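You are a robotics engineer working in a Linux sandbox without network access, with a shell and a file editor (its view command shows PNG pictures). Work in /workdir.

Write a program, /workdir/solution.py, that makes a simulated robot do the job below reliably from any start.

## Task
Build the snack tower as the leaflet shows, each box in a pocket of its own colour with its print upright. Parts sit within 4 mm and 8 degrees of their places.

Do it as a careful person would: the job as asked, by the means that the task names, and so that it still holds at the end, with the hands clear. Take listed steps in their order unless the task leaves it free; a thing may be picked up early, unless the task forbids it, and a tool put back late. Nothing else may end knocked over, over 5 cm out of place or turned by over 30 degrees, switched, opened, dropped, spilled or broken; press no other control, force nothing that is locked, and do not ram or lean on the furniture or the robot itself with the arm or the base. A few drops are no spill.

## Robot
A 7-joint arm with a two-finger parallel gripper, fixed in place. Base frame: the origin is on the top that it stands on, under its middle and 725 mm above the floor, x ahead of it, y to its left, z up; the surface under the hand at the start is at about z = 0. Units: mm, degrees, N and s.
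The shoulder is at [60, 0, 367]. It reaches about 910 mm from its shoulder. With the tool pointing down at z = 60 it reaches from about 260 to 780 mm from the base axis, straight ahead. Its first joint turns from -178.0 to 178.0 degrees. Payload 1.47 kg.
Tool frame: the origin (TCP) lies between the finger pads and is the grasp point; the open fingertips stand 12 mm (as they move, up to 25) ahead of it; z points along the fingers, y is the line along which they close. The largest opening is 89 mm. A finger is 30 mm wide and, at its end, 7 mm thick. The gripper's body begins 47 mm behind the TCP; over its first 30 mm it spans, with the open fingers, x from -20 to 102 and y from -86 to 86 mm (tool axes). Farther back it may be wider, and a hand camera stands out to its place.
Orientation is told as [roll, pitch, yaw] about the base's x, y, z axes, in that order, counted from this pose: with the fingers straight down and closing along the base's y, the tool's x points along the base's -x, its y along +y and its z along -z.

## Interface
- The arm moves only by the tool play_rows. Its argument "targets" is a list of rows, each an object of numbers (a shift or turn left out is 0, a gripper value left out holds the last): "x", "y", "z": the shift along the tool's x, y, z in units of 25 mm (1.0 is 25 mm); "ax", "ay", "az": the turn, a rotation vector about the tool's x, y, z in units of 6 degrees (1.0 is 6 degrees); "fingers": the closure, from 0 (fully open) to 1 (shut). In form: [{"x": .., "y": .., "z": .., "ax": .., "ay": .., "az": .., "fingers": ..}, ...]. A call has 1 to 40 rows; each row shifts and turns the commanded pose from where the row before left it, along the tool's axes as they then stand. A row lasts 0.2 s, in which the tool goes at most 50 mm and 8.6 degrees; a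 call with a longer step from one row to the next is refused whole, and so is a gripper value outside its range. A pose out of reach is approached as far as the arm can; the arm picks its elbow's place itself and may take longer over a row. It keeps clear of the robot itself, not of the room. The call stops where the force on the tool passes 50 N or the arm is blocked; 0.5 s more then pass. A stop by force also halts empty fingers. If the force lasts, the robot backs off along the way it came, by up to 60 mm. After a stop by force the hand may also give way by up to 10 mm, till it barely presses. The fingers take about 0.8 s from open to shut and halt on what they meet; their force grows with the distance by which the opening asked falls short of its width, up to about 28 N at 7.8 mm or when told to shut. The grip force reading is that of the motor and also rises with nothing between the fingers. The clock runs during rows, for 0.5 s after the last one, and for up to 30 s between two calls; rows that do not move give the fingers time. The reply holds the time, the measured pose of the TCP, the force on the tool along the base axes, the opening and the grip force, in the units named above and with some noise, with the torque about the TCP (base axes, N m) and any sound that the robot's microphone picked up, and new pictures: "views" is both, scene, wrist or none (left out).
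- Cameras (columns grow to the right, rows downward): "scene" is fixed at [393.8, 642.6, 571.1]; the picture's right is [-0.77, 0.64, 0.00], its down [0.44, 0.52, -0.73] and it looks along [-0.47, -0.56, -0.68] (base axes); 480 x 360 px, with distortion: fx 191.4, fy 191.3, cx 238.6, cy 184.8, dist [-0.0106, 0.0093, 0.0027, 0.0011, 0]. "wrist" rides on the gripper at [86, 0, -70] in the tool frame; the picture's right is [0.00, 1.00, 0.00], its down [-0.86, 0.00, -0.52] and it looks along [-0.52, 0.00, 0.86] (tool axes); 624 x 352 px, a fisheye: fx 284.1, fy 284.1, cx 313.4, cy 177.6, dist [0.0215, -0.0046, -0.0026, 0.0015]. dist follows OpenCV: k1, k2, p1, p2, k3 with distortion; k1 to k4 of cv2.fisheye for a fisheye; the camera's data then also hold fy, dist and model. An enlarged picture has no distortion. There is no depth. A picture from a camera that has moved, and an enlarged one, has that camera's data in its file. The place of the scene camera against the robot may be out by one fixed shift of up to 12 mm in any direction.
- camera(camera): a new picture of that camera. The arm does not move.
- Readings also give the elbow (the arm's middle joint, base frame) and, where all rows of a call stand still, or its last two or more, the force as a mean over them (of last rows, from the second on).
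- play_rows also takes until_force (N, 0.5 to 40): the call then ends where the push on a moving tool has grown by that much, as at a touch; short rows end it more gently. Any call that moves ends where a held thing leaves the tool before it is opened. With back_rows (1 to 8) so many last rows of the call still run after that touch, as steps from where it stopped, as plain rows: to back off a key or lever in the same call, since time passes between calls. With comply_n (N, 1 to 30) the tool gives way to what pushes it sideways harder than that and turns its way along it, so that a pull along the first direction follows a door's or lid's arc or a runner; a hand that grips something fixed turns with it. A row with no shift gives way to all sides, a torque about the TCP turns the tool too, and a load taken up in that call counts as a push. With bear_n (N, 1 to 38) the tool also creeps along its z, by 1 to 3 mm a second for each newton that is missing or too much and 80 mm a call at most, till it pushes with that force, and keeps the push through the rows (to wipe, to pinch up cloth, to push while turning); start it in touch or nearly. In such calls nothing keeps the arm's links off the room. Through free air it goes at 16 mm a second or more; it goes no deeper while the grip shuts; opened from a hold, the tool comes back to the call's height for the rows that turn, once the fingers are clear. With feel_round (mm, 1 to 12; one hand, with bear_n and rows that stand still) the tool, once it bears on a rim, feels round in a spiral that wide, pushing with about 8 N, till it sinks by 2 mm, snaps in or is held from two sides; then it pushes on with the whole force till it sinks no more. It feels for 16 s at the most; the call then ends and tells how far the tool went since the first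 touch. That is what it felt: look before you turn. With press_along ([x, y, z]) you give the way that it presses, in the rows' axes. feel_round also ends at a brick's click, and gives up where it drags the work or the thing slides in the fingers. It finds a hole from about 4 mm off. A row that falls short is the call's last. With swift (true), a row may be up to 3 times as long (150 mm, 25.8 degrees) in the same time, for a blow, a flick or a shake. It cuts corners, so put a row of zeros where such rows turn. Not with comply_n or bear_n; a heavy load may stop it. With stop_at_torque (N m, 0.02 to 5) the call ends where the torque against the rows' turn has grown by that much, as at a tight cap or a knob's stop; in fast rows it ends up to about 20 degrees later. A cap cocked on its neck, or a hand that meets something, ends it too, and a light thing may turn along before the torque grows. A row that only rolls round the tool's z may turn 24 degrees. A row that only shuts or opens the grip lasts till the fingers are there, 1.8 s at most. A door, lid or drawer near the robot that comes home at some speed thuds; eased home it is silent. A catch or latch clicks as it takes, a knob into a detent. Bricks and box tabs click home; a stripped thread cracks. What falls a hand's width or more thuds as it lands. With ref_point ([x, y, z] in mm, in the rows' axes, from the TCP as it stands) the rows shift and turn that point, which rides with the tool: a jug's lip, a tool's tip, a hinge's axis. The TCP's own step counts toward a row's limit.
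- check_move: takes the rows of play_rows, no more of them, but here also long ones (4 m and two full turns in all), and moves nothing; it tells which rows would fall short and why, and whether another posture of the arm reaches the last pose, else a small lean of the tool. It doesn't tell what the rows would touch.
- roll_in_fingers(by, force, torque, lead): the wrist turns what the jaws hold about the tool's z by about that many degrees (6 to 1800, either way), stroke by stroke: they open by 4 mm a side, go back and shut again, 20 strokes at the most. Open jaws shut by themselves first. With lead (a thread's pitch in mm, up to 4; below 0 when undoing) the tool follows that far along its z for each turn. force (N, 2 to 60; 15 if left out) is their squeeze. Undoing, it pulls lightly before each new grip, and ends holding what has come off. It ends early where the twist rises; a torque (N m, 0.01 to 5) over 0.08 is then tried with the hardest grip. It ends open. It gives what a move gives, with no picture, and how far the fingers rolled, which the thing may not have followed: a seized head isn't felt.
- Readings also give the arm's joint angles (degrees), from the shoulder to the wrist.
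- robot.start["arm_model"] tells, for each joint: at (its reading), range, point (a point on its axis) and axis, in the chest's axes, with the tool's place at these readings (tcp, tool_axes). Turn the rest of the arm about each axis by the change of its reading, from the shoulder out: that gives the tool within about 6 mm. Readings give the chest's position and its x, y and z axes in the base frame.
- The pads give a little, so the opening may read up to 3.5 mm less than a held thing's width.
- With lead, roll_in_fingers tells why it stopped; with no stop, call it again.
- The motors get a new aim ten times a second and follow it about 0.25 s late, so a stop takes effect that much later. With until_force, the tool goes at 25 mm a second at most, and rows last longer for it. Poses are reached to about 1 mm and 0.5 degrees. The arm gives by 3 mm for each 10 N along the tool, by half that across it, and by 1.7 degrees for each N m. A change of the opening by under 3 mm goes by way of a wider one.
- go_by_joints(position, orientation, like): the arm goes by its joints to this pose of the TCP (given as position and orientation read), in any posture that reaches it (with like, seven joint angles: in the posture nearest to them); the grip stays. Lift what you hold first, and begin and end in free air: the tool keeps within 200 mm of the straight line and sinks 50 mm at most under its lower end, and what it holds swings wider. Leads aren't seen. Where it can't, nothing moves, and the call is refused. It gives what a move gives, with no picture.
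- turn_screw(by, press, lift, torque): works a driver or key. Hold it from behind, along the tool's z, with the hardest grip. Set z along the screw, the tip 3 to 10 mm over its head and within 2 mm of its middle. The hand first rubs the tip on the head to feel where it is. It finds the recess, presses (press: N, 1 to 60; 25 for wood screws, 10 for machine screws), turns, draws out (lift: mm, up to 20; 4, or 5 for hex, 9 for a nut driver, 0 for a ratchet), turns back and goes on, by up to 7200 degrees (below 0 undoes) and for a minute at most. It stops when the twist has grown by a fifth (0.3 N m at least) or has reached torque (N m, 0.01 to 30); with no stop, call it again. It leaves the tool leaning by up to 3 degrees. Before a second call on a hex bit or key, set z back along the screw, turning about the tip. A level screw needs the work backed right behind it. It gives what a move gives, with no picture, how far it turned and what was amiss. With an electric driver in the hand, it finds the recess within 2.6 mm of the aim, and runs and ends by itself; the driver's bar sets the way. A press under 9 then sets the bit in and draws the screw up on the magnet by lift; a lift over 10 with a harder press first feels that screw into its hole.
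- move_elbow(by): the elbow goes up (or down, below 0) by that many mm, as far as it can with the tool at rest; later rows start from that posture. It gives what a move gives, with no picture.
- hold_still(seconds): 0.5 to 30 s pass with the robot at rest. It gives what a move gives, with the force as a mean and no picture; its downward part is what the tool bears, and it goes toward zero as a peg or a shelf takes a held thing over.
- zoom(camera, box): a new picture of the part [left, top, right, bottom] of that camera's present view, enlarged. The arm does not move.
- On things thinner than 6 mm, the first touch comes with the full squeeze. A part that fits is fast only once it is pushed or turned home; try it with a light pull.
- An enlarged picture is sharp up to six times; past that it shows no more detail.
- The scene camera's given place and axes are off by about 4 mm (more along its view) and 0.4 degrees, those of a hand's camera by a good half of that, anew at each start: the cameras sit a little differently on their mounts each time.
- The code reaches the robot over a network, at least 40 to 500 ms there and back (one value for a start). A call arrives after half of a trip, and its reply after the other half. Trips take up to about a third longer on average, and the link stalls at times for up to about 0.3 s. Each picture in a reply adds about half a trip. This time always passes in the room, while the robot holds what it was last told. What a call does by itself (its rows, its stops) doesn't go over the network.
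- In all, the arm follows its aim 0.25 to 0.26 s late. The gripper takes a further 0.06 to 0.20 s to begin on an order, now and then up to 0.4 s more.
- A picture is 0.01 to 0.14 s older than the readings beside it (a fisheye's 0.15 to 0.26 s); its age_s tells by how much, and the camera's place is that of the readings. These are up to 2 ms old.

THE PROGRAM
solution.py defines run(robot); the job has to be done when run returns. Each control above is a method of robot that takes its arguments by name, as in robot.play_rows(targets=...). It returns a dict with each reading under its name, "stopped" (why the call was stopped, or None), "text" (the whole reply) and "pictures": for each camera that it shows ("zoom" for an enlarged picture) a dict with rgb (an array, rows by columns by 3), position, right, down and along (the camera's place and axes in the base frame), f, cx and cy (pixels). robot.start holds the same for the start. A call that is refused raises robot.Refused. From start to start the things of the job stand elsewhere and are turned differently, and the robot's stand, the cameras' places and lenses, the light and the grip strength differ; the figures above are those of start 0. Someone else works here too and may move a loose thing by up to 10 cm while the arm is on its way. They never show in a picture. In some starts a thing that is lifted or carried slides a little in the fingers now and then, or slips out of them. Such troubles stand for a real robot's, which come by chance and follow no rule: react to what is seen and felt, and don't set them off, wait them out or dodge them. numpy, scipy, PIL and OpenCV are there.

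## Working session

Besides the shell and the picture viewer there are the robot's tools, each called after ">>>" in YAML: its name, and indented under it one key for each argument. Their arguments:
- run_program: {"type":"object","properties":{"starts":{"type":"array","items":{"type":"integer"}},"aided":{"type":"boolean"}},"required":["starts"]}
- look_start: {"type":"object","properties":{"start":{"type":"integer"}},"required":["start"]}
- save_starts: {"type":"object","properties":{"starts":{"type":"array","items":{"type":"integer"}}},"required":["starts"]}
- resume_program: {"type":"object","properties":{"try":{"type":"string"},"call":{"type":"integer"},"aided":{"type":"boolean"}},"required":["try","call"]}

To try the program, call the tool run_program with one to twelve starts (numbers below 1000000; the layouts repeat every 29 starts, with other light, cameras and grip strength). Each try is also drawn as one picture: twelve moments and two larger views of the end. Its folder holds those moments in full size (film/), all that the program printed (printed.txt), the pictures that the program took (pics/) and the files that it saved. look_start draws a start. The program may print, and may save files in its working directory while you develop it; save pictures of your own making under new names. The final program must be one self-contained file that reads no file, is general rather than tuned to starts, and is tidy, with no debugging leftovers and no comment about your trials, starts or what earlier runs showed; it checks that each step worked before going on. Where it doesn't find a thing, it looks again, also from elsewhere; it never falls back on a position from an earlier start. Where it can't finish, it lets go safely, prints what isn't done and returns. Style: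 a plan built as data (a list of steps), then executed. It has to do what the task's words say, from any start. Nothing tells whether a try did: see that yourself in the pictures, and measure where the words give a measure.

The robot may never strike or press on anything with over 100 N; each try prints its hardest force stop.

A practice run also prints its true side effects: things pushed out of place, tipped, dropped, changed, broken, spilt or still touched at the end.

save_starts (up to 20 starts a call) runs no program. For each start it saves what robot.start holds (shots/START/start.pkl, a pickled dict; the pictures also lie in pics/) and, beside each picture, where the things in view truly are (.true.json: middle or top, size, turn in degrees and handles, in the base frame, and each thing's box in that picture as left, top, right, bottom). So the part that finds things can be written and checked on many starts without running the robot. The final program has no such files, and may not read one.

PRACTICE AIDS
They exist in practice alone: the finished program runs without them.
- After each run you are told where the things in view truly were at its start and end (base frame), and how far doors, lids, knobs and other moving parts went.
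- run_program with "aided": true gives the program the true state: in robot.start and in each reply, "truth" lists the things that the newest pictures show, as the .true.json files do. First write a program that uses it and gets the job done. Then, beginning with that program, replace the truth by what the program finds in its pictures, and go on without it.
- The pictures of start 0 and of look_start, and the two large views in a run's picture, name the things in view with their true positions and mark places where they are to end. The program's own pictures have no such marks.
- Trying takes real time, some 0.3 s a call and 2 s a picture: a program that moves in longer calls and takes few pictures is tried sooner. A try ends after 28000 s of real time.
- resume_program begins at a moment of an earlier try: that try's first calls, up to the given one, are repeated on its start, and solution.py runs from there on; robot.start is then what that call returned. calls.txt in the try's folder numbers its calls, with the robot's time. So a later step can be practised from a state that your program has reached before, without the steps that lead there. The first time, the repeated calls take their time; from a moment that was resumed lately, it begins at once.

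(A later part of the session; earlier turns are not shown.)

```bash
cd /workdir; cat src/p3*.py
```

```text
# ---------------------------------------------------------------- the robot

OPEN = 88.7
SPARE = 14.0      # the open fingers stand this much wider than what they are to take
DOWN = np.diag([-1.0, 1.0, -1.0, 1.0])     # the tool's pose at orientation zero
PAD_CORNERS = lattice([-14, 14], [1, 6], [-1])

STAND = [block(DARK, 270, 345, 68, 100, shift(5, 42.5)),
         cylinder(DARK, 200, 0, 68),
         cylinder(DARK, 56, 100, 1600, shift(-100, 170)),
         cylinder(DARK, 84, 100, 122, shift(-100, 170))]
COLUMN = [cylinder(WHITE, 130, 100, 430, shift(60, 0))]


class Trouble(Exception):
    """Something did not go as planned."""


def finger_tip(opening):
    """How far the fingertips stand ahead of the TCP; the fingers swing on 55 mm links."""
    return np.sqrt(55 ** 2 - (opening / 2 - 9) ** 2) - 29.9


def finger_solids(opening):
    half, tip = opening / 2, finger_tip(opening)
    return [block(HAND, width, outer - inner, tip - back, tip - front, shift(y=side * (half + (inner + outer) / 2)))
            for side in (-1, 1)
            for width, inner, outer, front, back in ((30, 0, 7, 0, 40), (28, 1, 13, 17, 44), (30, 3, 24, 36, 60),
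                                                     (30, 10, 40, 50, 84))]


PALM = [block(HAND, 42, 104, -92, -47), block(HAND, 92, 84, -165, -88, shift(-6)),
        block(HAND, 40, 44, -98, -58, shift(90)), block(HAND, 50, 24, -122, -92, shift(58))]


@lru_cache(maxsize=None)
def hand_spheres(opening):
    """Spheres that cover the hand, and the fingertips as they stand once they have closed a little."""
    centres, radii = spheres_of(finger_solids(opening) + PALM)
    corners = np.vstack([PAD_CORNERS + (0, gap / 2, finger_tip(gap)) for gap in (opening, opening - SPARE)])
    return np.vstack([centres, corners, corners * (1, -1, 1)]), np.r_[radii, np.ones(2 * len(corners))]


def hand_gaps(solids, poses, opening, load=None):
    """The least gap that the hand, and the points of what it holds, leave in each pose."""
    centres, radii = hand_spheres(opening)
    if load is not None:
        centres, radii = np.vstack([centres, load]), np.r_[radii, np.ones(len(load))]
    return clearance(solids + STAND + COLUMN, carry(poses, centres), radii)


class Chain:
    """The arm's kinematics. Every method takes stacks of postures or poses."""
    LINK_RADII = np.array([50, 52, 58, 68, 58, 58, 60, 64, 82, 70, 70, 70])

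    def __init__(self, start):
        model = start["arm_model"]
        chest = np.round(start["chest position"])
        self.at = np.radians(model["at"])
        self.low, self.high = np.radians(model["range"]).T
        self.points, self.axes = np.array(model["point"]) + chest, unit(np.array(model["axis"], float))
        self.tool = shift(*(model["tcp"] + chest))
        self.tool[:3, :3] = Rotation.from_matrix(np.array(model["tool_axes"]).T).as_matrix()
        self.cross = np.array([np.cross(np.eye(3), axis) for axis in self.axes])

    def forward(self, q):
        """The tool's poses, and a point and the direction of each joint's axis."""
        angle = (q - self.at)[..., None, None]
        turns = np.eye(3) + np.sin(angle) * self.cross + (1 - np.cos(angle)) * (self.cross @ self.cross)
        pose = np.tile(np.eye(4), (len(q), 1, 1))
        rot, origin = pose[:, :3, :3], pose[:, :3, 3]
        points, axes = np.empty((2, len(q), 7, 3))
        for k in range(7):
            points[:, k], axes[:, k] = rot @ self.points[k] + origin, rot @ self.axes[k]
            rot = rot @ turns[:, k]
            origin = points[:, k] - rot @ self.points[k]
        pose[:, :3, :3], pose[:, :3, 3] = rot, origin
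        return pose @ self.tool, points, axes

    def jacobian(self, q):
        pose, points, axes = self.forward(q)
        moves = np.cross(axes, pose[:, None, :3, 3] - points) / 300
        return pose, np.concatenate([moves, axes], 2).transpose(0, 2, 1)

    def solve(self, goals, q, rounds=30):
        """Postures that reach the goals, found from q with little swivel of the elbow."""
        q, active = np.array(q, float), np.arange(len(q))
        ease = np.array([1, 1, 0.03, 1, 1, 1, 50])
        for _ in range(rounds):
            pose, jac = self.jacobian(q[active])
            error = np.c_[(goals[active, :3, 3] - pose[:, :3, 3]) / 300, np.cross(pose[:, :3, 2], goals[active, :3, 2])]
            eased = jac * ease
            step = eased.transpose(0, 2, 1) @ np.linalg.solve(eased @ jac.transpose(0, 2, 1) + 4e-4 * np.eye(6), error[..., None])
            step = step[..., 0] / np.maximum(1, np.abs(step[:, :6, 0]).max(1, keepdims=True) / 0.5)
            q[active, :6] = np.clip(q[active] + step, self.low + 0.04, self.high - 0.04)[:, :6]
            active = active[norm(error) > 5e-4]
            if not len(active):
                break
        pose = self.forward(q)[0]
        roll = np.arctan2((goals[:, :3, 0] * pose[:, :3, 1]).sum(1), (goals[:, :3, 0] * pose[:, :3, 0]).sum(1))
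        q[:, 6] = (q[:, 6] + roll + np.pi) % (2 * np.pi) - np.pi
        reached = (norm(goals[:, :3, 3] - pose[:, :3, 3]) < 0.5) & (norm(goals[:, :3, 2] - pose[:, :3, 2]) < 0.004)
        return q, reached & (np.abs(q[:, 6]) < self.high[6] - 0.1)

    def postures(self, goals, widely=False):
        """Postures for the goals, with the index of the goal that each reaches."""
        wrist = goals[:, :3, 3] - 200 * goals[:, :3, 2] - self.points[0]
        bearing = np.arctan2(wrist[:, 1], wrist[:, 0])
        seeds = [(0, 0, 0, 2.0, bend, 0.8, 0) for bend in (0, 1.5, -1.5)]
        if widely:
            seeds += [(-swivel, lean, swivel, 2.2, bend, 0.8, 0) for swivel in (-1.2, -0.6, 0.6, 1.2)
                      for lean in (-0.5, 0.6) for bend in (1.2, -1.2)]
            seeds += [(np.pi, -0.6, swivel, 2.0, bend, 0.8, 0) for swivel in (-2.6, 2.6) for bend in (1.2, -1.2)]
        which = np.repeat(np.arange(len(goals)), len(seeds))
        q = np.tile(np.array(seeds, float), (len(goals), 1))
        q[:, 0] = (q[:, 0] + bearing[which] + np.pi) % (2 * np.pi) - np.pi
        q, reached = self.solve(goals[which], q)
        keep = np.flatnonzero(reached)
        keep = keep[np.unique(np.c_[which[keep], np.round(q[keep, :6] / 0.4)], axis=0, return_index=True)[1]]
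        return q[keep], which[keep]

    def strain(self, q):
        """A cost for postures that are twisted, close to a limit or close to singular."""
        room = np.minimum(q - self.low, self.high - q)
        weakest = np.linalg.svd(self.jacobian(q)[1], compute_uv=False)[:, -1]
        return (0.5 * np.abs(q[:, 2]) + 0.3 * np.abs(q[:, 4]) + 6 * np.maximum(0.25 - room, 0).sum(1)
                + 8 * np.maximum(0.25 - weakest, 0))

    def links(self, q):
        """The middles of spheres that cover the arm, from the flange back."""
        pose, points, axes = self.forward(q)
        tcp, way, wrist = pose[:, :3, 3], pose[:, :3, 2], points[:, 5]
        centres = ([tcp - back * way for back in (180, 215, 255)]
                   + [wrist - back * axes[:, 4] for back in (0, 70, 140, 210, 280)] + [points[:, 3]]
                   + [points[:, 1] + share * (points[:, 3] - points[:, 1]) for share in (0.75, 0.5, 0.25)])
        return np.stack(centres, 1)


class Arm:
    """Moves the robot and keeps track of the pose that it was last told."""

    def __init__(self, robot):
        self.robot, self.chain = robot, Chain(robot.start)
        self.read(robot.start)
        self.opening = OPEN

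    def read(self, reply, aim=None):
        self.reply = reply
        self.pose = shift(*reply["position"])
        self.pose[:3, :3] = Rotation.from_euler("xyz", reply["orientation"], degrees=True).as_matrix() @ DOWN[:3, :3]
        self.q, self.width = np.radians(reply["joint angles"]), reply["width"]
        on_aim = aim is not None and not reply["stopped"] and within(aim, self.pose, 5, 2.5)
        self.aim = aim if on_aim else self.pose
        return on_aim

    def line(self, goal, pitch=40.0, degrees=7.0, **options):
        """Goes straight to the goal; tells whether it got there."""
        distance, angle = apart(self.aim, goal)
        count = max(1, int(np.ceil(max(distance / pitch, angle / degrees))))
        poses = [between(self.aim, goal, k / count) for k in range(count + 1)]
        for first in range(0, count, 40):
            part = poses[first:first + 41]
            moves = [inverse(a) @ b for a, b in zip(part, part[1:])]
            rows = [dict(zip(("x", "y", "z", "ax", "ay", "az"),
                             np.r_[move[:3, 3] / 25, np.degrees(rotvec_of(move)) / 6].tolist())) for move in moves]
            if not self.read(self.robot.play_rows(targets=rows, **options), part[-1]):
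                return False
        return True

    def settle(self, goal):
        """Takes out what is left between the measured pose and the goal."""
        for _ in range(3):
            if within(self.pose, goal, 0.5, 0.35):
                break
            self.line(self.aim @ inverse(self.pose) @ goal)

    def fingers(self, opening):
        closure = float(np.clip(1 - opening / OPEN, 0, 1))
        self.read(self.robot.play_rows(targets=[{"fingers": closure}]), self.aim)
        self.opening = opening

    def swing(self, q):
        """Goes to a posture by the joints, in hops that keep close to straight lines."""
        start = self.q
        path = start + np.linspace(0, 1, 25)[:, None] * (q - start)
        poses = self.chain.forward(path)[0]
        tcp, first = poses[:, :3, 3], 0
        while first < len(path) - 1:
            last = len(path) - 1
            while last > first + 1:
                part = tcp[first:last + 1]
                if (norm(part - np.linspace(part[0], part[-1], len(part))).max() < 130
                        and part[:, 2].min() > min(part[0, 2], part[-1, 2]) - 30):
                    break
                last -= 1
            orientation = Rotation.from_matrix((poses[last] @ DOWN)[:3, :3]).as_euler("xyz", degrees=True)
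            try:
                reply = self.robot.go_by_joints(position=tcp[last].tolist(), orientation=orientation.tolist(),
                                                like=np.degrees(path[last]).tolist())
            except self.robot.Refused as refusal:
                raise Trouble(str(refusal)) from None
            if not self.read(reply, poses[last]):
                raise Trouble(reply["stopped"] or "the arm fell short")
            first = last

    def gaps(self, solids, q, opening, load=None):
        """The least gap that the arm, the hand and what it holds leave in each posture."""
        return np.minimum(hand_gaps(solids, self.chain.forward(q)[0], opening, load), self.link_gaps(solids, q))

    def link_gaps(self, solids, q):
        links, radii = self.chain.links(q), self.chain.LINK_RADII
        return np.minimum(clearance(solids + STAND, links, radii) + 5, clearance(COLUMN, links[:, :5], radii[:5]) + 15)

    def way_is_clear(self, solids, a, b, load, margin, ends):
        """Whether the joints can go straight from a to b; close to its ends the way may be as tight as they are."""
        share = np.linspace(0, 1, 4 + int(np.abs(b - a).max() / 0.05))
        path = a + share[:, None] * (b - a)
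        needed = np.full(len(path), float(margin))
        for q, gap in ends:
            needed = np.minimum(needed, gap - 2 + 40 * np.abs(path - q).max(1))
        if (self.gaps(solids, path[2::5], self.opening, load) < needed[2::5]).any():
            return False
        return (self.gaps(solids, path, self.opening, load) >= needed).all()

    def route(self, solids, goal, load=None, margin=18, effort=40):
        """Postures that lead clear of everything to the goal, or None."""
        both = np.array([self.q, goal])
        ends = list(zip(both, self.gaps(solids, both, self.opening, load)))

        def clear(a, b):
            return self.way_is_clear(solids, a, b, load, margin, ends)

        if clear(*both):
            return [goal]
        random = np.random.default_rng(0)
        poses = self.chain.forward(both)[0]
        lifts = np.array([shift(x, y, z) for z in (60, 130, 220) for x, y in ((0, 0), (-60, 0), (0, 60), (0, -60))])
        raised = [self.chain.solve(lifts @ pose, np.tile(q, (len(lifts), 1))) for pose, q in zip(poses, both)]
        shares = random.uniform(0, 1, (6 * effort, 1))
        loose = both[0] + shares * (both[1] - both[0]) + random.normal(0, 1, (len(shares), 7)) * (0.4, 0.4, 0.3, 0.5, 0.4, 0.4, 0.2)
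        vias = np.vstack([q[ok] for q, ok in raised] + [np.clip(loose, self.chain.low + 0.1, self.chain.high - 0.1)])
        vias = vias[self.gaps(solids, vias, self.opening, load) > margin]
        vias = vias[np.argsort(norm(vias - both[0]) + norm(vias - both[1]))][:effort]
        onward, backward = [], []
        for via in vias:
            from_start, to_goal = clear(both[0], via), clear(via, goal)
            if from_start and to_goal:
                return [via, goal]
            onward += [via] * bool(from_start)
            backward += [via] * bool(to_goal)
        for a, b in sorted(product(onward, backward), key=lambda pair: norm(pair[0] - pair[1]))[:effort]:
            if clear(a, b):
                return [a, b, goal]
        return None

    def travel(self, solids, goal, load=None):
        route = self.route(solids, goal, load)
        if route is None:
            raise Trouble("no clear way")
        for q in route:
            self.swing(q)
```

```bash
cd /workdir; cat src/p8*.py; cat /tmp/a.py
```

```text
# ---------------------------------------------------------------- planning how to take a thing and set it down

# The fingers close across this width, turned by any of the yaws about the thing's z. They aim at one of the
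# heights and reach past it by one of the depths; band is the half width and the heights of what a pad can touch.
Grip = namedtuple("Grip", "width yaws heights depths band cost")


def box_grips(kind):
    width, thickness, height = 2 * kind.half
    heights, depths = (height - 14, height - 22, height / 2), (12, 6, 0, -6)
    return [Grip(thickness, (0, 180), heights, depths, (width / 2, 0, height), 0),
            Grip(width, (90, 270), heights, depths, (thickness / 2, 0, height), 0.7)]


GRIPS = {**{kind: box_grips(kind) for kind in BOXES},
         POST: [Grip(42, range(0, 360, 15), (66,), (14, 4), (1, 21, 84), 0)],
         TIER: [Grip(40, range(0, 360, 15), (44,), (13, 6), (1, 28, 58), 0)],
         FLOWER: [Grip(52, range(0, 360, 60), (66,), (16, 12), (15, 63, 69), 0),
                  Grip(58, range(30, 360, 60), (66,), (14, 8), (1, 63, 69), 1.0)]}

Grasps = namedtuple("Grasps", "poses widths costs")             # the tool's poses in the thing's frame
Move = namedtuple("Move", "cost grasp width goal to_take to_set")    # the last two: postures in free air

TIGHT, ROOMY = 2.0, 20.0       # the least gap beside a thing, and in free air


@lru_cache(maxsize=None)
def grasps_of(kind):
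    found = []
    for grip in GRIPS[kind]:
        poses = np.array([shift(z=height) @ turn("z", yaw) @ turn("y", tilt) @ DOWN @ shift(z=depth - finger_tip(grip.width))
                          for yaw, tilt, height, depth in product(grip.yaws, range(-135, 136, 15), grip.heights, grip.depths)])
        band = lattice(steps(-grip.band[0], grip.band[0], 2), steps(*grip.band[1:], 2))
        across = np.cross(poses[:, :3, 1], UP)
        touched = (band[:, :1] * across[:, None] + band[:, 1:] * UP - poses[:, None, :3, 3]) @ poses[:, :3, :3]
        back = finger_tip(grip.width) - touched[..., 2]
        share = ((np.abs(touched[..., 0]) < 15) & (back > 0) & (back < 38)).sum(1)
        share = share / share.max()
        centres, radii = hand_spheres(grip.width + SPARE)
        fits = clearance(kind.solids, carry(poses, centres[radii > 1]), radii[radii > 1]) > 3
        found += [(pose, grip.width, grip.cost + 0.4 * (1 / part - 1))
                  for pose, part, ok in zip(poses, share, fits) if ok and part > 0.25]
    return Grasps(*map(np.array, zip(*found)))


@lru_cache(maxsize=None)
def hull_of(kind):
    """Points spread over the thing."""
    points = np.vstack([edges_of(solid, 1e3 * UP, 8)[0] for solid in kind.solids] + [skin_of(solid, 14)[0] for solid in kind.solids])
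    return points[np.unique(np.round(points / 9), axis=0, return_index=True)[1]]


def lean_cost(poses):
    """A price for how far the tool leans from pointing down; it may not point up."""
    lean = 180 - tilt_of(poses)
    return np.where(lean < 96, (lean / 55) ** 2, np.inf)


def gap_cost(gaps, least, ample):
    return np.where(gaps > least, 2 * np.clip((ample - gaps) / (ample - least), 0, 1) ** 2, np.inf)


class Planner:
    def __init__(self, arm, world):
        self.arm, self.world = arm, world

    def reach(self, poses, widths, solids, widely):
        """For each pose of the open hand, what it costs to get there and the best posture for it."""
        costs, postures = np.full(len(poses), np.inf), np.zeros((len(poses), 7))
        hand = costs.copy()
        for width in set(widths):
            same = np.flatnonzero((widths == width) & np.isfinite(lean_cost(poses)))
            hand[same] = gap_cost(hand_gaps(solids, poses[same], width + SPARE), TIGHT, 9)
        possible = np.flatnonzero(np.isfinite(hand))
        if len(possible):
            q, which = self.arm.chain.postures(poses[possible], widely)
            if len(q):
                total = hand[possible[which]] + self.arm.chain.strain(q) + gap_cost(self.arm.link_gaps(solids, q), 8, 35)
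                order = np.argsort(-total)
                costs[possible[which[order]]], postures[possible[which[order]]] = total[order], q[order]
        return costs, postures

    def way_out(self, q, direction, least, solids, opening, load=None):
        """The posture in which a straight way from q first comes into free air, at least so far off; else None."""
        distances = np.arange(0, least + 130, 10)
        poses = np.array([shift(*direction * d) for d in distances]) @ self.arm.chain.forward(q[None])[0][0]
        path, reached = self.arm.chain.solve(poses, np.tile(q, (len(poses), 1)))
        gaps = self.arm.gaps(solids, path, opening)
        smooth = np.abs(np.diff(path, axis=0, prepend=path[:1])).max(1) < 0.15
        passable = np.logical_and.accumulate(reached & smooth & (gaps > TIGHT - 0.5))
        if load is not None:
            loaded = self.arm.gaps(solids, path, opening, load)
            passable &= np.logical_and.accumulate(loaded > min(loaded[0], 0) - 2.5)
            gaps = np.minimum(gaps, loaded)
        ends = np.flatnonzero(passable & (distances >= least))
        if not len(ends) or gaps[ends].max() < ROOMY / 2:
            return None
        return path[ends[np.minimum(gaps[ends], ROOMY).argmax()]]

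    def ways(self, q, kind, grasp, width, solids):
        """From the posture that holds the thing: free air for the empty hand, straight back, and with the thing, straight up."""
        pose = self.arm.chain.forward(q[None])[0][0]
        own = placed(kind.solids, pose @ inverse(grasp))
        back = self.way_out(q, -pose[:3, 2], 50, solids + own, width + SPARE)
        up = None if back is None else self.way_out(q, UP, 30, solids, width, carry(inverse(grasp), hull_of(kind)))
        return None if up is None else (back, up)

    def cheapest(self, thing, grasps, goals, takes=None, widely=False):
        """The best move of the thing to one of the goals (poses with prices), or None; takes: postures for the grasps."""
        solids = self.world.obstacles(thing)
        poses = np.array([pose for pose, _ in goals])[:, None] @ grasps.poses
        prices = np.array([price for _, price in goals])[:, None] + grasps.costs + 1.5 * lean_cost(poses)
        order = np.argsort(prices, None)[:min(np.isfinite(prices).sum(), 2400)]
        best, leaving = None, {}
        for first in range(0, len(order), 200):
            at, by = np.unravel_index(order[first:first + 200], prices.shape)
            if best and prices[at[0], by[0]] > best.cost - 0.3:
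                break
            costs, postures = self.reach(poses[at, by], grasps.widths[by], solids, widely)
            costs += prices[at, by]
            for k in np.argsort(costs)[:12]:
                if costs[k] >= (best.cost if best else np.inf):
                    break
                details = thing.kind, grasps.poses[by[k]], grasps.widths[by[k]], solids
                if by[k] not in leaving:
                    leaving[by[k]] = (None, None) if takes is None else self.ways(takes[by[k]], *details)
                arriving = leaving[by[k]] and self.ways(postures[k], *details)
                if arriving:
                    best = Move(costs[k], *details[1:3], goals[at[k]][0], leaving[by[k]][0], arriving[1])
        return best

    def transfer(self, thing, choices):
        """The best way to take the thing and set it on a goal; the choices, lists of goals, are tried in turn."""
        grasps, solids = grasps_of(thing.kind), self.world.obstacles(thing)
        best = None
        for widely in (False, True):
            costs, takes = self.reach(thing.pose @ grasps.poses, grasps.widths, solids, widely)
            priced = grasps._replace(costs=grasps.costs + costs + lean_cost(thing.pose @ grasps.poses))
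            for goals in choices:
                if goals and not (best and best.cost < min(price for _, price in goals) + 1.5):
                    move = self.cheapest(thing, priced, goals, takes, widely)
                    best = min(filter(None, (best, move)), key=lambda m: m.cost, default=None)
            if best:
                break
        return best

    def spots(self, thing, near, count=6):
        """Free places on the table, within easy reach."""
        points = carry(self.world.table, lattice(*(steps(70 - h, h - 70, 35) for h in TABLE_HALF), [0]))
        solids = self.world.solids(thing) + STAND
        room = np.min([clearance(solids, points[:, None] + z * UP, np.zeros(1), 200) for z in (5, 40, 80)], 0)
        room -= thing.kind.half[0]
        out = norm(points - (60, 0, 0))
        costs = gap_cost(room, 20, 90) + ((out - 480) / 200) ** 2 + norm(points - near) / 600
        chosen = []
        while len(chosen) < count and np.isfinite(costs.min()):
            chosen.append((points[costs.argmin()], costs.min()))
            costs[norm(points - chosen[-1][0]) < 110] = np.inf
        return [(point, cost - chosen[0][1]) for point, cost in chosen]

    def standing_goals(self, thing, price):
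        return [(shift(*point) @ turn("z", yaw), price + cost)
                for point, cost in self.spots(thing, thing.middle) for yaw in range(0, 360, 30)]

    def lying_goals(self, thing, price):
        """Places where the thing lies with its top toward the robot, from where it is easily stood up."""
        goals = []
        for (point, cost), rest in product(self.spots(thing, thing.middle), thing.kind.rests[1:]):
            for pose, aside in product(twins(thing.kind, resting(thing.kind, rest)), (-40, 0, 40)):
                heading = np.degrees(np.arctan2(-point[1], 60 - point[0]) - np.arctan2(pose[1, 2], pose[0, 2]))
                if tilt_of(pose) < 120:
                    goals.append((shift(*point) @ turn("z", heading + aside) @ pose, price + cost))
        return goals


exec(open('/workdir/dev/lib.py').read())
B=Builder(FakeRobot(0)); L=pickle.load(open('/tmp/w0.pkl','rb'))
B.world=W=world_from(dict(table=L[-1][1],things=[(n,p,False,None) for n,p in L[:-1]])); B.planner=P=Planner(B.arm,W)
while B.unfinished():
    step=B.unfinished()[0]; th=B.next_part(step); t=time.time(); seats=B.seat_goals(step,th)
    m=P.transfer(th,[seats,P.standing_goals(th,5),P.lying_goals(th,10)])
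    if m is None: print('none',th.kind.name,th.middle); break
    direct=any(m.goal is s for s,_ in seats)
    print(th.kind.name,th.middle,f"cost {m.cost:.1f} w{m.width:.0f} lean {180 - tilt_of(th.pose @ m.grasp):.0f}/{180 - tilt_of(m.goal @ m.grasp):.0f}",m.grasp[:3,3],direct,round(time.time()-t,1))
    th.pose=m.goal
    if direct: th.carrier=W.all_of(step.carrier)[0]
```

```bash
cd /workdir; cat src/p9*.py
```

```text
# ---------------------------------------------------------------- the job

# seats: where the parts go, in the frame of their carrier; depth: how far they slide in.
Step = namedtuple("Step", "text kind carrier seats depth")

PLAN = [
    Step("centre post into the base", POST, BASE, [shift(z=BASE_FLOOR)], 18),
    Step("red boxes into the red pockets", RED_BOX, BASE, [at @ shift(z=BASE_FLOOR) for at in BASE_POCKETS[0::2]], 26),
    Step("blue boxes into the blue pockets", BLUE_BOX, BASE, [at @ shift(z=BASE_FLOOR) for at in BASE_POCKETS[1::2]], 26),
    Step("upper tier onto the post", TIER, POST, [shift(z=SHOULDER)], 16),
    Step("green boxes into the green pockets", GREEN_BOX, TIER, [at @ shift(z=TIER_FLOOR) for at in TIER_POCKETS], 20),
    Step("flower into the tier's hub", FLOWER, TIER, [shift(z=STEM_SEAT)], 58 - STEM_SEAT),
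]

SURVEY = [(-130, 480), (170, 480), (130, 160), (130, -160), (170, -480), (-130, -480), (-150, -130)]     # table's frame
SQUEEZE = 12.0         # the fingers are told to close this much further than a thing is wide
MISHAPS = 10           # in one step, before it is given up


class Builder:
    def __init__(self, robot):
        self.arm = Arm(robot)
        self.eyes = Eyes(self.arm)
        self.world = self.planner = None
        self.held = None          # the thing in the fingers,
        self.hold = None          # its pose in the tool's frame,
        self.held_width = None    # and its width there

    # ------------------------------------------------------------ keeping the picture of the table true

    def airspace(self):
        """What the arm keeps clear of on its way; while things are missing, that is all the room they might take."""
        solids, missing = self.world.obstacles(self.held), self.world.missing()
        if missing:
            solids.append(block(HAND, *2 * TABLE_HALF, 0, 290 if LEAFLET in missing else 112, self.world.table))
        return solids

    def view_of(self, target, distance, cost_of=from_above, span=None, through=()):
        """A list with one picture of the target, or none if the camera can't get there."""
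        screens = self.world.solids(*through) + STAND + COLUMN if through else STAND + COLUMN
        if not self.eyes.go_to_see(target, self.airspace(), distance, cost_of, screens):
            return []
        return [self.eyes.shoot(target, span) if span else self.eyes.shoot()]

    def find_the_table(self):
        self.arm.fingers(OPEN)
        self.arm.line(shift(z=max(0, 390 - self.arm.pose[2, 3])) @ self.arm.pose)
        unknown = [block(HAND, 4000, 4000, -100, 290), cylinder(HAND, 3000, 0, 1500, shift(60), bore=900)]
        views = []
        for bearing in sorted((-75, -15, 45, 100), key=lambda b: -b * np.sign(self.arm.q[0])):
            if self.eyes.go_to_see((shift(60) @ turn("z", bearing) @ shift(400))[:3, 3], unknown, 540, from_above):
                views.append(self.eyes.shoot())
        if not views:
            raise Trouble("the table can't be seen")
        self.world = World(find_table(views))
        self.planner = Planner(self.arm, self.world)
        self.eyes.lens.gains = white_balance(views, self.world.table)
        return views

    def survey(self, bearing=None):
        """Pictures of the whole table, from above or leaning toward a bearing."""
        price = from_above if bearing is None else from_way(-way_up(bearing, 30))
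        return [view for x, y in SURVEY for view in self.view_of((self.world.table @ shift(x, y))[:3, 3], 480, price)]

    def calibrate(self, views):
        """Finds how the camera sits on the hand, from views all round the base."""
        base = self.world.all_of(BASE)[0]
        close = []
        for bearing, slant, roll in ((0, 0, 0), (90, 36, 90), (180, 45, 180), (270, 36, 270)):
            price = from_way(-way_up(yaw_of(self.world.table) + bearing, slant), turn("z", roll)[:3, 0])
            close += self.view_of(base.middle, 290, price, 130)
        for reach in (8, 4, 2):
            fit(base, views + close, self.world.scenery(base), reach=reach, lens=self.eyes.lens)
        return close

    def get_to_know_the_table(self):
        views = self.find_the_table()
        for bearing in (None, 0, 180):
            views += self.survey(bearing)
            for kind in (LEAFLET, BASE):
                if kind in self.world.missing():
                    self.world.discover(kind, views)
            if not {LEAFLET, BASE} & set(self.world.missing()):
                self.world.discover_all(views + self.calibrate(views))
                return
        raise Trouble("the base or the leaflet can't be found")

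    def take_stock(self, views, **where):
        """Drops what the views show to be gone, and looks for all that is missing."""
        for thing in list(self.world.things):
            if thing in self.world.things and thing.kind not in FIXTURES:
                if sum(self.world.is_gone(thing, view) for view in views) >= min(2, len(views)):
                    self.world.forget(thing)
        for heights in ((4,), (4, 35, 95)):
            for step in PLAN:
                if step.carrier is BASE and BASE in self.world.missing():
                    self.world.discover(BASE, views, **where)
                self.find_seated(step, views)
            self.world.discover_all(views, heights=heights, **where)

    def find_seated(self, step, views):
        """Notes missing parts that turn out to sit in the step's seats."""
        for seat in self.free_seats(step):
            if step.kind in self.world.missing():
                search = Search(step.kind, views, self.world.scenery())
                sighting = max((search.judge(seat @ turn("z", yaw), trust(2, 3)) for yaw in (0, 30)[:1 + (step.kind is FLOWER)]),
                               key=lambda s: s.share)
                if search.convinces(sighting) and sighting.purity > 0.5 and self.sits(sighting.thing, seat):
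                    sighting.thing.carrier = self.world.all_of(step.carrier)[0]
                    self.world.things.append(sighting.thing)

    def search_near(self, point):
        """Looks round a point from three sides, and then all over the table if things are still missing."""
        self.arm.fingers(OPEN)
        point = point * (1, 1, 0)
        views = [view for bearing in (60, 180, 300)
                 for view in self.view_of(point, 400, from_way(-way_up(yaw_of(self.world.table) + bearing, 30)))]
        if views:
            self.take_stock(views, frame=shift(*point), half=(260, 260))

    def search_everywhere(self, kind):
        """Looks over the table, each time from elsewhere, till a missing thing of this kind is found."""
        self.arm.fingers(OPEN)
        views, before = [], len(self.world.all_of(kind))
        for bearing in (None, 0, 120, 240):
            views = views[-len(SURVEY):] + self.survey(bearing)
            self.take_stock(views)
            if len(self.world.all_of(kind)) > before or kind not in self.world.missing():
                return
        raise Trouble(f"a {kind.name} can't be found")

    def lost(self, thing, why):
        place = thing.middle
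        self.world.forget(thing)
        return Missing(f"the {thing.kind.name} {why}", place)

    def examine(self, thing):
        """Looks closely at a loose thing, to know just how it lies and which end is up."""
        last_way = None
        for _ in range(3):
            def price(ways, _):
                cost = 1.5 * np.arccos(-ways[:, 2])
                if thing.kind in BOXES:
                    cost += 8 * np.maximum(0.55 - np.abs(ways @ thing.pose[:3, 1]), 0)
                return cost if last_way is None else cost + 12 * np.maximum(ways @ last_way - 0.8, 0)
            views = self.view_of(thing.middle, 240, price, thing.kind.half.max() + 45, through=[thing])
            if not views:
                break
            if not self.world.study(thing, views[0]):
                raise self.lost(thing, "isn't where it was")
            side = self.world.print_side(thing) if thing.kind in BOXES else 1
            if side < 0:
                thing.pose = end_for_end(thing.kind, thing.pose)
            if abs(side) > 0.04 and (last_way is not None or not thing.leans):
                return
            last_way = views[0].pose[:3, 2]

    # ------------------------------------------------------------ seats

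    def free_seats(self, step):
        taken = [thing.pose[:3, 3] for thing in self.world.all_of(step.kind) if thing.carrier]
        seats = [carrier.pose @ seat for carrier in self.world.all_of(step.carrier) for seat in step.seats
                 if carrier.carrier or carrier.kind is BASE]
        return [seat for seat in seats if all(norm(seat[:3, 3] - place) > 15 for place in taken)]

    @staticmethod
    def sits(thing, seat):
        centre = shift(z=thing.kind.half[2])
        twin = nearest_twin(thing.kind, seat, thing.pose)
        if thing.kind is FLOWER:
            return norm(thing.middle - (seat @ centre)[:3, 3]) < 4 and tilt_of(thing.pose) < 7
        return within(thing.pose @ centre, twin @ centre, 3.5, 7)

    def seat_goals(self, step, thing):
        """The free seats that no stray thing lies across."""
        strays = [solid for other in self.world.things if other is not thing and not other.carrier
                  and other.kind is not BASE for solid in other.solids]
        seats = [seat for seat in self.free_seats(step)
                 if clearance(strays, carry(seat, hull_of(step.kind))[None], np.zeros(1))[0] > 1]
        return [(twin, 0) for seat in seats for twin in twins(step.kind, seat)]

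    # ------------------------------------------------------------ handling

    def go(self, goal, why, **options):
        if not self.arm.line(goal, **options):
            raise Trouble(f"{why}: {self.arm.reply['stopped'] or 'the arm fell short'}")

    def take(self, thing, move):
        arm, planned = self.arm, thing.pose @ move.grasp
        arm.fingers(move.width + SPARE)
        arm.travel(self.airspace(), move.to_take)
        if not self.world.track(thing, self.eyes.shoot()):
            raise self.lost(thing, "isn't where it was")
        goal, away = thing.pose @ move.grasp, arm.aim
        if not within(goal, planned, 5, 10):
            thing.views = []
            raise Trouble(f"the {thing.kind.name} has shifted")
        arm.settle(goal @ shift(z=-apart(goal, arm.pose)[0]))
        if not arm.line(goal @ inverse(arm.pose) @ arm.aim, pitch=5, until_force=5):
            arm.line(away)
            raise self.lost(thing, "was touched too early")
        arm.settle(goal)
        arm.fingers(move.width - SQUEEZE)
        if not -6 < arm.width - move.width < 4:
            arm.fingers(min(OPEN, max(arm.width, move.width) + SPARE))
            arm.line(away)
            raise self.lost(thing, "wasn't gripped well")
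        self.held, self.hold, self.held_width = thing, inverse(arm.pose) @ thing.pose, move.width
        arm.opening, thing.views, thing.carrier = move.width, [], None
        self.lift()

    def load(self):
        return carry(self.hold, hull_of(self.held.kind))

    def lift(self):
        up = self.planner.way_out(self.arm.q, UP, 30, self.world.obstacles(self.held), self.held_width, self.load())
        rise = 40 if up is None else self.arm.chain.forward(up[None])[0][0, 2, 3] - self.arm.pose[2, 3]
        self.go(shift(z=rise) @ self.arm.aim, "lifting", pitch=15)
        self.check_grip()

    def check_grip(self):
        """Notes where the held thing is now, or that it has left the fingers."""
        thing = self.held
        thing.pose = self.arm.pose @ self.hold
        if self.arm.width < self.held_width - SQUEEZE + 2:
            self.held = None
            raise self.lost(thing, "slipped out")

    def measure_hold(self, view):
        """Finds how the thing lies in the fingers."""
        self.check_grip()
        thing, scenery = self.held, self.world.scenery(self.held)
        prior = trust((4, 0.7, 4), (1.5, 6, 3), self.arm.pose)
        trial = Thing(thing.kind, thing.pose)
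        share, _ = fit(trial, [view], scenery, prior, reach=5)
        if share < 0.75:
            for slide, swing in product((-9, 0, 9), (-24, -12, 0, 12, 24)):
                other = Thing(thing.kind, self.arm.pose @ shift(z=slide + 10) @ turn("y", swing) @ shift(z=-10) @ self.hold)
                other_share, _ = fit(other, [view], scenery, prior, reach=6)
                if other_share > share + 0.05:
                    trial, share = other, other_share
        if share < 0.35:
            raise Trouble(f"the {thing.kind.name} can't be made out in the fingers")
        thing.pose, self.hold = trial.pose, inverse(self.arm.pose) @ trial.pose

    def follow_tower(self, step, view):
        """Brings the base and the step's carrier up to date."""
        for kind in dict.fromkeys((BASE, step.carrier)):
            part = self.world.all_of(kind)[0]
            if self.world.track(part, view) is False and self.world.is_gone(part, view):
                raise self.lost(part, "isn't where it was")

    def hold_over(self, goal_of, height, step=None):
        """Brings the held thing over its goal by sight, and returns the tool's pose that would set it there."""
        for _ in range(3):
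            view = self.eyes.shoot()
            self.measure_hold(view)
            if step:
                self.follow_tower(step, view)
            tool = goal_of() @ inverse(self.hold)
            if hand_gaps(self.world.obstacles(self.held), tool[None], self.held_width + SPARE / 2)[0] < 0:
                raise Trouble("the hand has no room, as the part lies in it")
            rise = self.arm.pose[2, 3] - tool[2, 3]
            level = shift(z=max(rise, height)) @ tool
            settled = rise < height + 12 and within(level, self.arm.pose, 3, 2.5)
            if rise > height + 12:
                self.go(level, "lining up", pitch=15)
                self.go(shift(z=height + 6) @ tool, "lowering", pitch=10, until_force=5)
            else:
                self.go(shift(z=height) @ tool, "lining up", pitch=10)
            if settled:
                break
        self.arm.settle(shift(z=height) @ tool)
        return tool

    def lower(self, tool, beyond):
        """Lowers the held thing gently till it touches or is down; returns how far short it stopped."""
        way = tool[:3, 3] - self.arm.pose[:3, 3]
        self.arm.line(shift(z=way[2] - beyond) @ self.arm.aim, pitch=2, until_force=3)
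        self.check_grip()
        return self.arm.pose[2, 3] - tool[2, 3]

    def let_go(self):
        arm, thing = self.arm, self.held
        thing.pose, self.held = arm.pose @ self.hold, None
        arm.fingers(self.held_width + SPARE)
        back = self.planner.way_out(arm.q, -arm.pose[:3, 2], 50, self.world.obstacles(), arm.opening)
        distance = 60 if back is None else apart(arm.chain.forward(back[None])[0][0], arm.pose)[0]
        self.go(arm.aim @ shift(z=-distance), "drawing back", pitch=12)

    def insert(self, step, goal):
        """Puts the held thing into its seat, and looks whether it sits there."""
        thing, carrier = self.held, self.world.all_of(step.carrier)[0]
        seat = inverse(carrier.pose) @ goal
        for nudge in (shift(), shift(), shift(1.5), shift(-1.5), shift(0, 1.5), shift(0, -1.5)):
            tool = self.hold_over(lambda: carrier.pose @ seat @ nudge, step.depth + 4, step)
            if self.lower(tool, 1.0) < 2.5:
                break
            self.go(shift(z=step.depth + 10 + tool[2, 3] - self.arm.pose[2, 3]) @ self.arm.aim, "backing out", pitch=10)
        else:
            raise Trouble(f"the {thing.kind.name} doesn't go in")
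        self.let_go()
        view = self.eyes.shoot()
        thing.pose = carrier.pose @ seat
        self.follow_tower(step, view)
        if not (self.world.track(thing, view, trust((2, 2, 1), 3)) and self.sits(thing, carrier.pose @ seat)):
            raise self.lost(thing, "doesn't seem to sit right")
        thing.carrier = carrier

    def set_down(self, goal):
        thing = self.held
        self.lower(self.hold_over(lambda: goal, 8), 2.0)
        self.let_go()
        thing.pose, thing.leans = self.world.laid_down(thing), False

    def put_away(self):
        """Frees the hand: sets what it holds on a free place, or else lowers it where it is."""
        thing = self.held
        try:
            self.lift()
            grasp = Grasps(inverse(self.hold)[None], np.array([self.held_width]), np.zeros(1))
            goals = self.planner.standing_goals(thing, 0) + self.planner.lying_goals(thing, 3)
            move = self.planner.cheapest(thing, grasp, goals, widely=True) if goals else None
            if move:
                self.arm.travel(self.airspace(), move.to_set, self.load())
                self.set_down(move.goal)
        except Missing:
            raise
        except Trouble as trouble:
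            print(f"  {trouble}")
        if self.held:
            self.check_grip()
            self.arm.line(shift(z=-lowest(thing.solids) - 3) @ self.arm.aim, pitch=4, until_force=3)
            self.let_go()
            raise self.lost(thing, "had to be let go")

    # ------------------------------------------------------------ the steps

    def next_part(self, step):
        """A stray thing that lies on the tower, else the step's loose part that is easiest to get at."""
        base = self.world.all_of(BASE)[0]
        loose = [thing for thing in self.world.things if thing.kind in GRIPS and not thing.carrier]
        on_tower = [thing for thing in loose if norm((thing.middle - base.middle)[:2]) < 95]
        parts = on_tower or [thing for thing in loose if thing.kind is step.kind]
        return min(parts, key=lambda thing: (thing.failures, tilt_of(thing.pose) > 20, -self.room_round(thing)), default=None)

    def room_round(self, thing):
        others = [solid for other in self.world.things if other is not thing and other.kind in GRIPS for solid in other.solids]
        return clearance(others, thing.middle[None, None], np.zeros(1), 100)[0]

    def advance(self, step):
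        """Moves one part: into its seat if that can be done, else to where it is better placed for that."""
        if BASE in self.world.missing():
            return self.search_everywhere(BASE)
        thing = self.next_part(step)
        if thing is None:
            return self.search_everywhere(step.kind)
        thing.failures += 1
        self.examine(thing)
        seats = self.seat_goals(step, thing) if thing.kind is step.kind else []
        move = self.planner.transfer(thing, [seats, self.planner.standing_goals(thing, 5), self.planner.lying_goals(thing, 10)])
        if move is None:
            raise Trouble(f"the {thing.kind.name} can't be taken")
        self.take(thing, move)
        self.arm.travel(self.airspace(), move.to_set, self.load())
        if any(move.goal is seat for seat, _ in seats):
            self.insert(step, move.goal)
        else:
            self.set_down(move.goal)
            thing.failures = 0

    def recover(self, trouble):
        """Gets the hand free and the picture of the table true again."""
        for _ in range(3):
            print(f"  {trouble}")
            try:
                if self.held:
                    self.put_away()
                if isinstance(trouble, Missing):
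                    self.search_near(trouble.place)
                return
            except Trouble as further:
                trouble = further

    def unfinished(self):
        return [step for step in PLAN if sum(bool(thing.carrier) for thing in self.world.all_of(step.kind)) < len(step.seats)]

    def build(self):
        """Works on the first unfinished step till none is left or one has failed too often."""
        turns_left = {step.text: 2 * len(step.seats) + MISHAPS for step in PLAN}
        while self.unfinished():
            step = self.unfinished()[0]
            turns_left[step.text] -= 1
            if turns_left[step.text] < 0:
                return
            try:
                self.advance(step)
            except Trouble as trouble:
                self.recover(trouble)


class Missing(Trouble):
    """A thing isn't where it should be."""

    def __init__(self, text, place):
        super().__init__(text)
        self.place = place


def run(robot):
    builder = Builder(robot)
    try:
        builder.get_to_know_the_table()
    except Trouble as trouble:
        print(f"Nothing is built: {trouble}.")
        return
    builder.build()
    for step in PLAN:
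        print(("NOT DONE: " if any(step is left for left in builder.unfinished()) else "done: ") + step.text)
```

```bash
cd /workdir; cat src/p4*.py src/p7*.py
```

```text
# ---------------------------------------------------------------- pictures

MOUNT = shift(86, 0, -70) @ turn("z", 90) @ turn("x", -31.15)     # the hand's camera in the tool's frame

# colour: its hue, how far a hue may differ, and its least saturation
HUES = {TAN: (38, 22, 0.25), RED: (1, 14, 0.38), BLUE: (221, 19, 0.33), GREEN: (150, 34, 0.28),
        PINK: (333, 21, 0.22), PURPLE: (266, 22, 0.25)}
TABLE_TINT = np.array([0.95, 1.0, 1.03])


def likeness(rgb, colour):
    """How much each pixel looks like the colour, from 0 to 1; for white, its pale brightness on a log scale."""
    if colour == WHITE:
        return 1.2 * np.log(rgb.min(-1) + 6)
    if colour not in HUES:
        return np.zeros(rgb.shape[:-1], np.float32)
    hsv = cv2.cvtColor(rgb, cv2.COLOR_RGB2HSV)
    hue, spread, least = HUES[colour]
    off = np.abs((hsv[..., 0] - hue + 180) % 360 - 180)
    saturation = hsv[..., 1] * hsv[..., 2] / (hsv[..., 2] + 6)
    return np.clip((spread - off) / 10 + 0.5, 0, 1) * np.clip((saturation - least) / 0.2 + 0.5, 0, 1)


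class Lens:
    """What is learnt about a camera: its white balance, and how it sits differently from what it reports."""

    def __init__(self):
        self.gains, self.error = np.ones(3, np.float32), np.eye(4)


class View:
    """One undistorted picture, with the hand as it stood."""

    def __init__(self, picture, lens, hand=()):
        self.raw, self.lens, self.hand = np.ascontiguousarray(picture["rgb"]), lens, list(hand)
        self.f, self.centre = picture["f"], np.array([picture["cx"], picture["cy"]])
        self.size = np.array(self.raw.shape[1::-1])
        self.reported = shift(*picture["position"])
        self.reported[:3, :3] = Rotation.from_matrix(np.c_[picture["right"], picture["down"], picture["along"]]).as_matrix()

    @property
    def pose(self):
        return self.reported @ self.lens.error

    @property
    def eye(self):
        return self.pose[:3, 3]

    @property
    def rgb(self):
        return self.raw * self.lens.gains

    def project(self, points):
        """Pixels and depths of points."""
        local = (points - self.eye) @ self.pose[:3, :3]
        depth = local[..., 2]
        return self.centre + self.f * local[..., :2] / np.maximum(depth, 1e-3)[..., None], depth

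    def rays(self, pixels):
        return unit(np.c_[(pixels - self.centre) / self.f, np.ones(len(pixels))] @ self.pose[:3, :3].T)

    def shows(self, pixels, border=2):
        return ((pixels >= border) & (pixels <= self.size - 1 - border)).all(-1)

    def colours(self, pixels):
        """Colours at a two-dimensional array of pixels."""
        where = pixels.astype(np.float32)
        return cv2.remap(self.raw, where[..., 0], where[..., 1], cv2.INTER_LINEAR,
                         borderMode=cv2.BORDER_REPLICATE) * self.lens.gains


# ---------------------------------------------------------------- fitting a thing's edges to pictures

# Points on a thing (in its frame) where a picture should show an edge, with the edge's normal in
# the picture and the colours before and behind it.
Contour = namedtuple("Contour", "points normals before behind")


def contour_of(thing, view, others, pitch):
    own = thing.solids
    points, tangents = (np.vstack(part) for part in zip(*(edges_of(solid, view.eye, pitch) for solid in own)))
    pixels, depth = view.project(points)
    along = view.project(points + 0.1 * tangents)[0] - pixels
    keep = view.shows(pixels, 4) & (depth > 20) & (norm(along) * depth > 0.025 * view.f)
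    points, tangents, pixels, depth = points[keep], tangents[keep], pixels[keep], depth[keep]
    normals = unit(along[keep][:, ::-1] * (1, -1))
    aside = normals * np.maximum(1.5, 0.7 * view.f / depth)[:, None]
    solids = own + others + view.hand
    reach, index = cast(solids, view.eye, view.rays(np.vstack([pixels, pixels - aside, pixels + aside])))
    reach, index = reach.reshape(3, -1), index.reshape(3, -1)[1:]
    before, behind = np.array([solid.colour for solid in solids] + [DARK])[index]
    mine = (index >= 0) & (index < len(own))
    covered = ((reach[1:] < norm(points - view.eye) + 3 * (np.array([before, behind]) == HAND)) & ~mine).any(0)
    keep = (reach[0] > norm(points - view.eye) - 0.7) & mine.any(0) & ~covered
    keep &= (before != behind) | ((before == WHITE) & (index[0] != index[1]) & mine.all(0))
    before, behind = np.where(mine[0], before, DARK), np.where(mine[1], behind, DARK)
    local = carry(inverse(thing.pose), points)
    if thing.kind in BOXES:
        across = unit(np.cross(tangents, points - view.eye)) @ thing.pose[:3, :3]
        across *= np.sign((across * (local - (0, 0, thing.kind.half[2]))).sum(1, keepdims=True))
        local -= ROUNDING * (np.abs(across).sum(1, keepdims=True) - 1) * across
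    return Contour(local[keep], normals[keep], before[keep], behind[keep])


def edge_offsets(view, contour, pixels, scale, reach):
    """How far along each normal the picture shows its edge (in pixels), and how plainly."""
    stride = max(1.0, scale / 4, reach / 24)
    count = int(reach / stride) + 6
    offsets = np.arange(-count, count + 1) * stride
    sideways = contour.normals[:, None, ::-1] * (1, -1) * stride
    strips = pixels[:, None] + offsets[:, None] * contour.normals[:, None]
    rgb = sum(view.colours(strips + k * sideways) for k in (-1, 0, 1)) / 3
    contrast = np.zeros(rgb.shape[:2])
    plain = contour.before == contour.behind
    for colour in set(contour.before) | set(contour.behind):
        sign = np.where(contour.behind == colour, 1, -1) * ((contour.before == colour) | (contour.behind == colour))
        if colour != DARK:
            contrast[sign != 0] += sign[sign != 0, None] * likeness(rgb[sign != 0], colour)
    response = 3.3 * ndimage.gaussian_filter1d(contrast, 1.3, axis=1, order=1)
    response[plain] = 2 * np.abs(response[plain])
    nearness = np.exp(-0.5 * (offsets / (reach + stride)) ** 2) * (np.abs(offsets) <= reach + stride)
    rows, best = np.arange(len(pixels)), (np.minimum(response, 0.8 + 0.1 * response) * nearness).argmax(1)
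    best = np.clip(best, 3, 2 * count - 3)
    slope = norm(ndimage.gaussian_filter1d(rgb, 0.9, axis=1, order=1))
    around = best[:, None] + np.arange(-2, 3)
    weights = slope[rows[:, None], around] ** 4 + 1e-9
    return (offsets[around] * weights).sum(1) / weights.sum(1), response[rows, best]


def edge_terms(thing, view, contour, reach):
    """Misses in mm, their weights, and their derivatives by the thing's and the camera's motion."""
    points = carry(thing.pose, contour.points)
    pixels, depth = view.project(points)
    scale = view.f / depth
    offsets, response = edge_offsets(view, contour, pixels, scale.mean(), max(reach * scale.mean(), 2.0))
    slant = (contour.normals * (pixels - view.centre)).sum(1) / view.f
    pull = np.c_[contour.normals, -slant] @ view.pose[:3, :3].T
    by_thing = np.c_[pull, np.cross(points - thing.middle, pull)]
    by_camera = -np.c_[pull @ view.pose[:3, :3], np.cross(points - view.eye, pull) @ view.pose[:3, :3]]
    return offsets / scale, np.clip(response / 0.2 - 0.5, 0, 1), np.hypot(0.25, 0.5 / scale), by_thing, by_camera


def trust(mm, degrees, frame=np.eye(4)):
    """How firmly a pose is known, from its spreads along and about the frame's axes."""
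    axes = np.kron(np.eye(2), frame[:3, :3])
    return axes @ np.diag(np.r_[np.broadcast_to(mm, 3), np.radians(np.broadcast_to(degrees, 3))] ** -2.0) @ axes.T


RESTING = trust((20, 20, 0.05), (0.05, 0.05, 30))
FREE = trust(8, 10)


def fit(thing, views, others, prior=RESTING, reach=6.0, lens=None, pitch=None):
    """Moves the thing till its edges match the views; returns the share of them that do, and how many were tried.

    With a lens, that camera's mounting error is estimated as well.
    """
    pitch = pitch or float(np.clip(thing.kind.half.max() / 14, 2, 8))
    first_pose, first_middle = thing.pose, thing.middle
    others = [solid for solid in others if solid.colour != DARK or solid.half[2] < 100]
    contours, share, count = [], 0.0, 0
    for stage, span in enumerate([reach, reach, reach / 2, reach / 3, min(reach / 3, 1.2), min(reach / 3, 1.0)]):
        if stage in (0, 2, 4):
            contours = [(view, contour_of(thing, view, others, pitch)) for view in views]
        terms = [edge_terms(thing, view, contour, span) for view, contour in contours if len(contour.points) > 3]
        if not terms:
            return 0.0, 0
        miss, plain, spread, by_thing, by_camera = (np.concatenate(part) for part in zip(*terms))
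        jac, firm = by_thing, prior
        drift = np.r_[thing.middle - first_middle, rotvec_of(thing.pose @ inverse(first_pose))]
        if lens:
            jac, firm = np.c_[by_thing, by_camera], np.kron(np.diag([1, 0]), prior) + np.kron(np.diag([0, 1]), trust((2.2, 2.2, 5), 0.3))
            drift = np.r_[drift, lens.error[:3, 3], rotvec_of(lens.error)]
        step = np.zeros(jac.shape[1])
        for width in (0.7, 0.45, 0.3, 0.3):
            left = miss - jac @ step
            weights = plain * 0.3 / spread ** 2 / (1 + (left / (width * span + spread)) ** 2) ** 2
            step = np.linalg.solve(jac.T @ (jac * weights[:, None]) + firm, jac.T @ (weights * miss) - firm @ drift)
        thing.pose = twist(step[3:6], thing.middle + step[:3]) @ shift(*-thing.middle) @ thing.pose
        if lens:
            lens.error = lens.error @ twist(step[9:], step[6:9])
        share, count = float((plain * (np.abs(miss - jac @ step) < 0.4 + 1.5 * spread)).mean()), len(miss)
    return share, count


# ---------------------------------------------------------------- looking

PICTURE_LAG = 0.5      # pictures are older than the readings, so the arm rests this long (s) before each


def facing(eye, target, roll):
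    """A camera's pose at the eye, looking at the target and rolled about that line."""
    along = unit(target - eye)
    right = unit(np.cross(along, (1.0, 0.01, 0.02)))
    pose = shift(*eye)
    pose[:3, :3] = np.c_[right, np.cross(along, right), along]
    return pose @ turn("z", roll)


def way_up(bearing, slant):
    """The direction that leans from straight up by the slant, toward the bearing."""
    return (turn("z", bearing) @ turn("y", slant))[:3, 2]


class Eyes:
    """Takes pictures with the hand's camera, and brings it to where it sees well."""

    def __init__(self, arm):
        self.arm, self.lens = arm, Lens()
        self.fisheye = arm.robot.start["pictures"]["wrist"]

    def shoot(self, target=None, span=None):
        """An enlarged picture that reaches a span (mm) round the target; without one, a wide picture."""
        height, width = self.fisheye["rgb"].shape[:2]
        middle, half = np.array([self.fisheye["cx"], self.fisheye["cy"]]), 0.7 * self.fisheye["f"]
        if target is not None:
            local = carry(inverse(self.arm.pose @ MOUNT), target[None])[0]
            middle = middle + self.fisheye["f"] * np.arctan2(norm(local[:2]), local[2]) * unit(local[:2])
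            half = min(half, max(24, self.fisheye["f"] * np.arctan(span / norm(local))))
        middle = np.clip(middle, 24, (width - 24, height - 24))
        box = np.r_[np.maximum(middle - half, 0), np.minimum(middle + half, (width, height))]
        time.sleep(PICTURE_LAG)
        view = View(self.arm.robot.zoom(camera="wrist", box=box.tolist())["pictures"]["zoom"], self.lens)
        view.hand = placed(finger_solids(self.arm.width) + PALM[:1], view.reported @ inverse(MOUNT))
        return view

    def go_to_see(self, target, solids, distance, cost_of, screens=()):
        """Aims the camera at the target from the cheapest direction; cost_of(ways, rights) prices the camera's poses."""
        ways = [UP] + [way_up(bearing, slant) for slant in (18, 36, 54) for bearing in range(slant, slant + 360, 40)]
        ways = np.array(ways)[cast(screens, target, np.array(ways))[0] > distance]
        cameras = np.array([facing(target + way * distance * far, target, roll)
                            for way in ways for far in (1, 1.35) for roll in range(0, 360, 45)]).reshape(-1, 4, 4)
        cost = cost_of(-cameras[:, :3, 2], cameras[:, :3, 0]) + norm(cameras[:, :3, 3] - target) / distance
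        tools = cameras @ inverse(MOUNT)
        roomy = np.flatnonzero(hand_gaps(solids, tools, self.arm.opening) > 25)
        order = roomy[np.argsort(cost[roomy])]
        for batch in np.array_split(order, len(order) // 60 + 1):
            q, which = self.arm.chain.postures(tools[batch])
            total = cost[batch][which] + 0.4 * self.arm.chain.strain(q) + 0.15 * np.abs(q - self.arm.q).max(1, initial=0)
            clear = np.flatnonzero(self.arm.gaps(solids, q, self.arm.opening) > 25) if len(q) else []
            for k in sorted(clear, key=total.__getitem__)[:4]:
                try:
                    self.arm.travel(solids, q[k])
                    return True
                except Trouble:
                    continue
        return False


def from_above(ways, _):
    return 4 * np.arccos(ways[:, 2].clip(-1, 1))


def from_way(wanted, rights_like=None):
    """A price for camera poses by how far their direction, and perhaps their roll, is from the one wanted."""
    def cost_of(ways, rights):
        cost = 4 * np.arccos((ways @ wanted).clip(-1, 1))
        return cost if rights_like is None else cost + 1 - rights @ rights_like
    return cost_of
```

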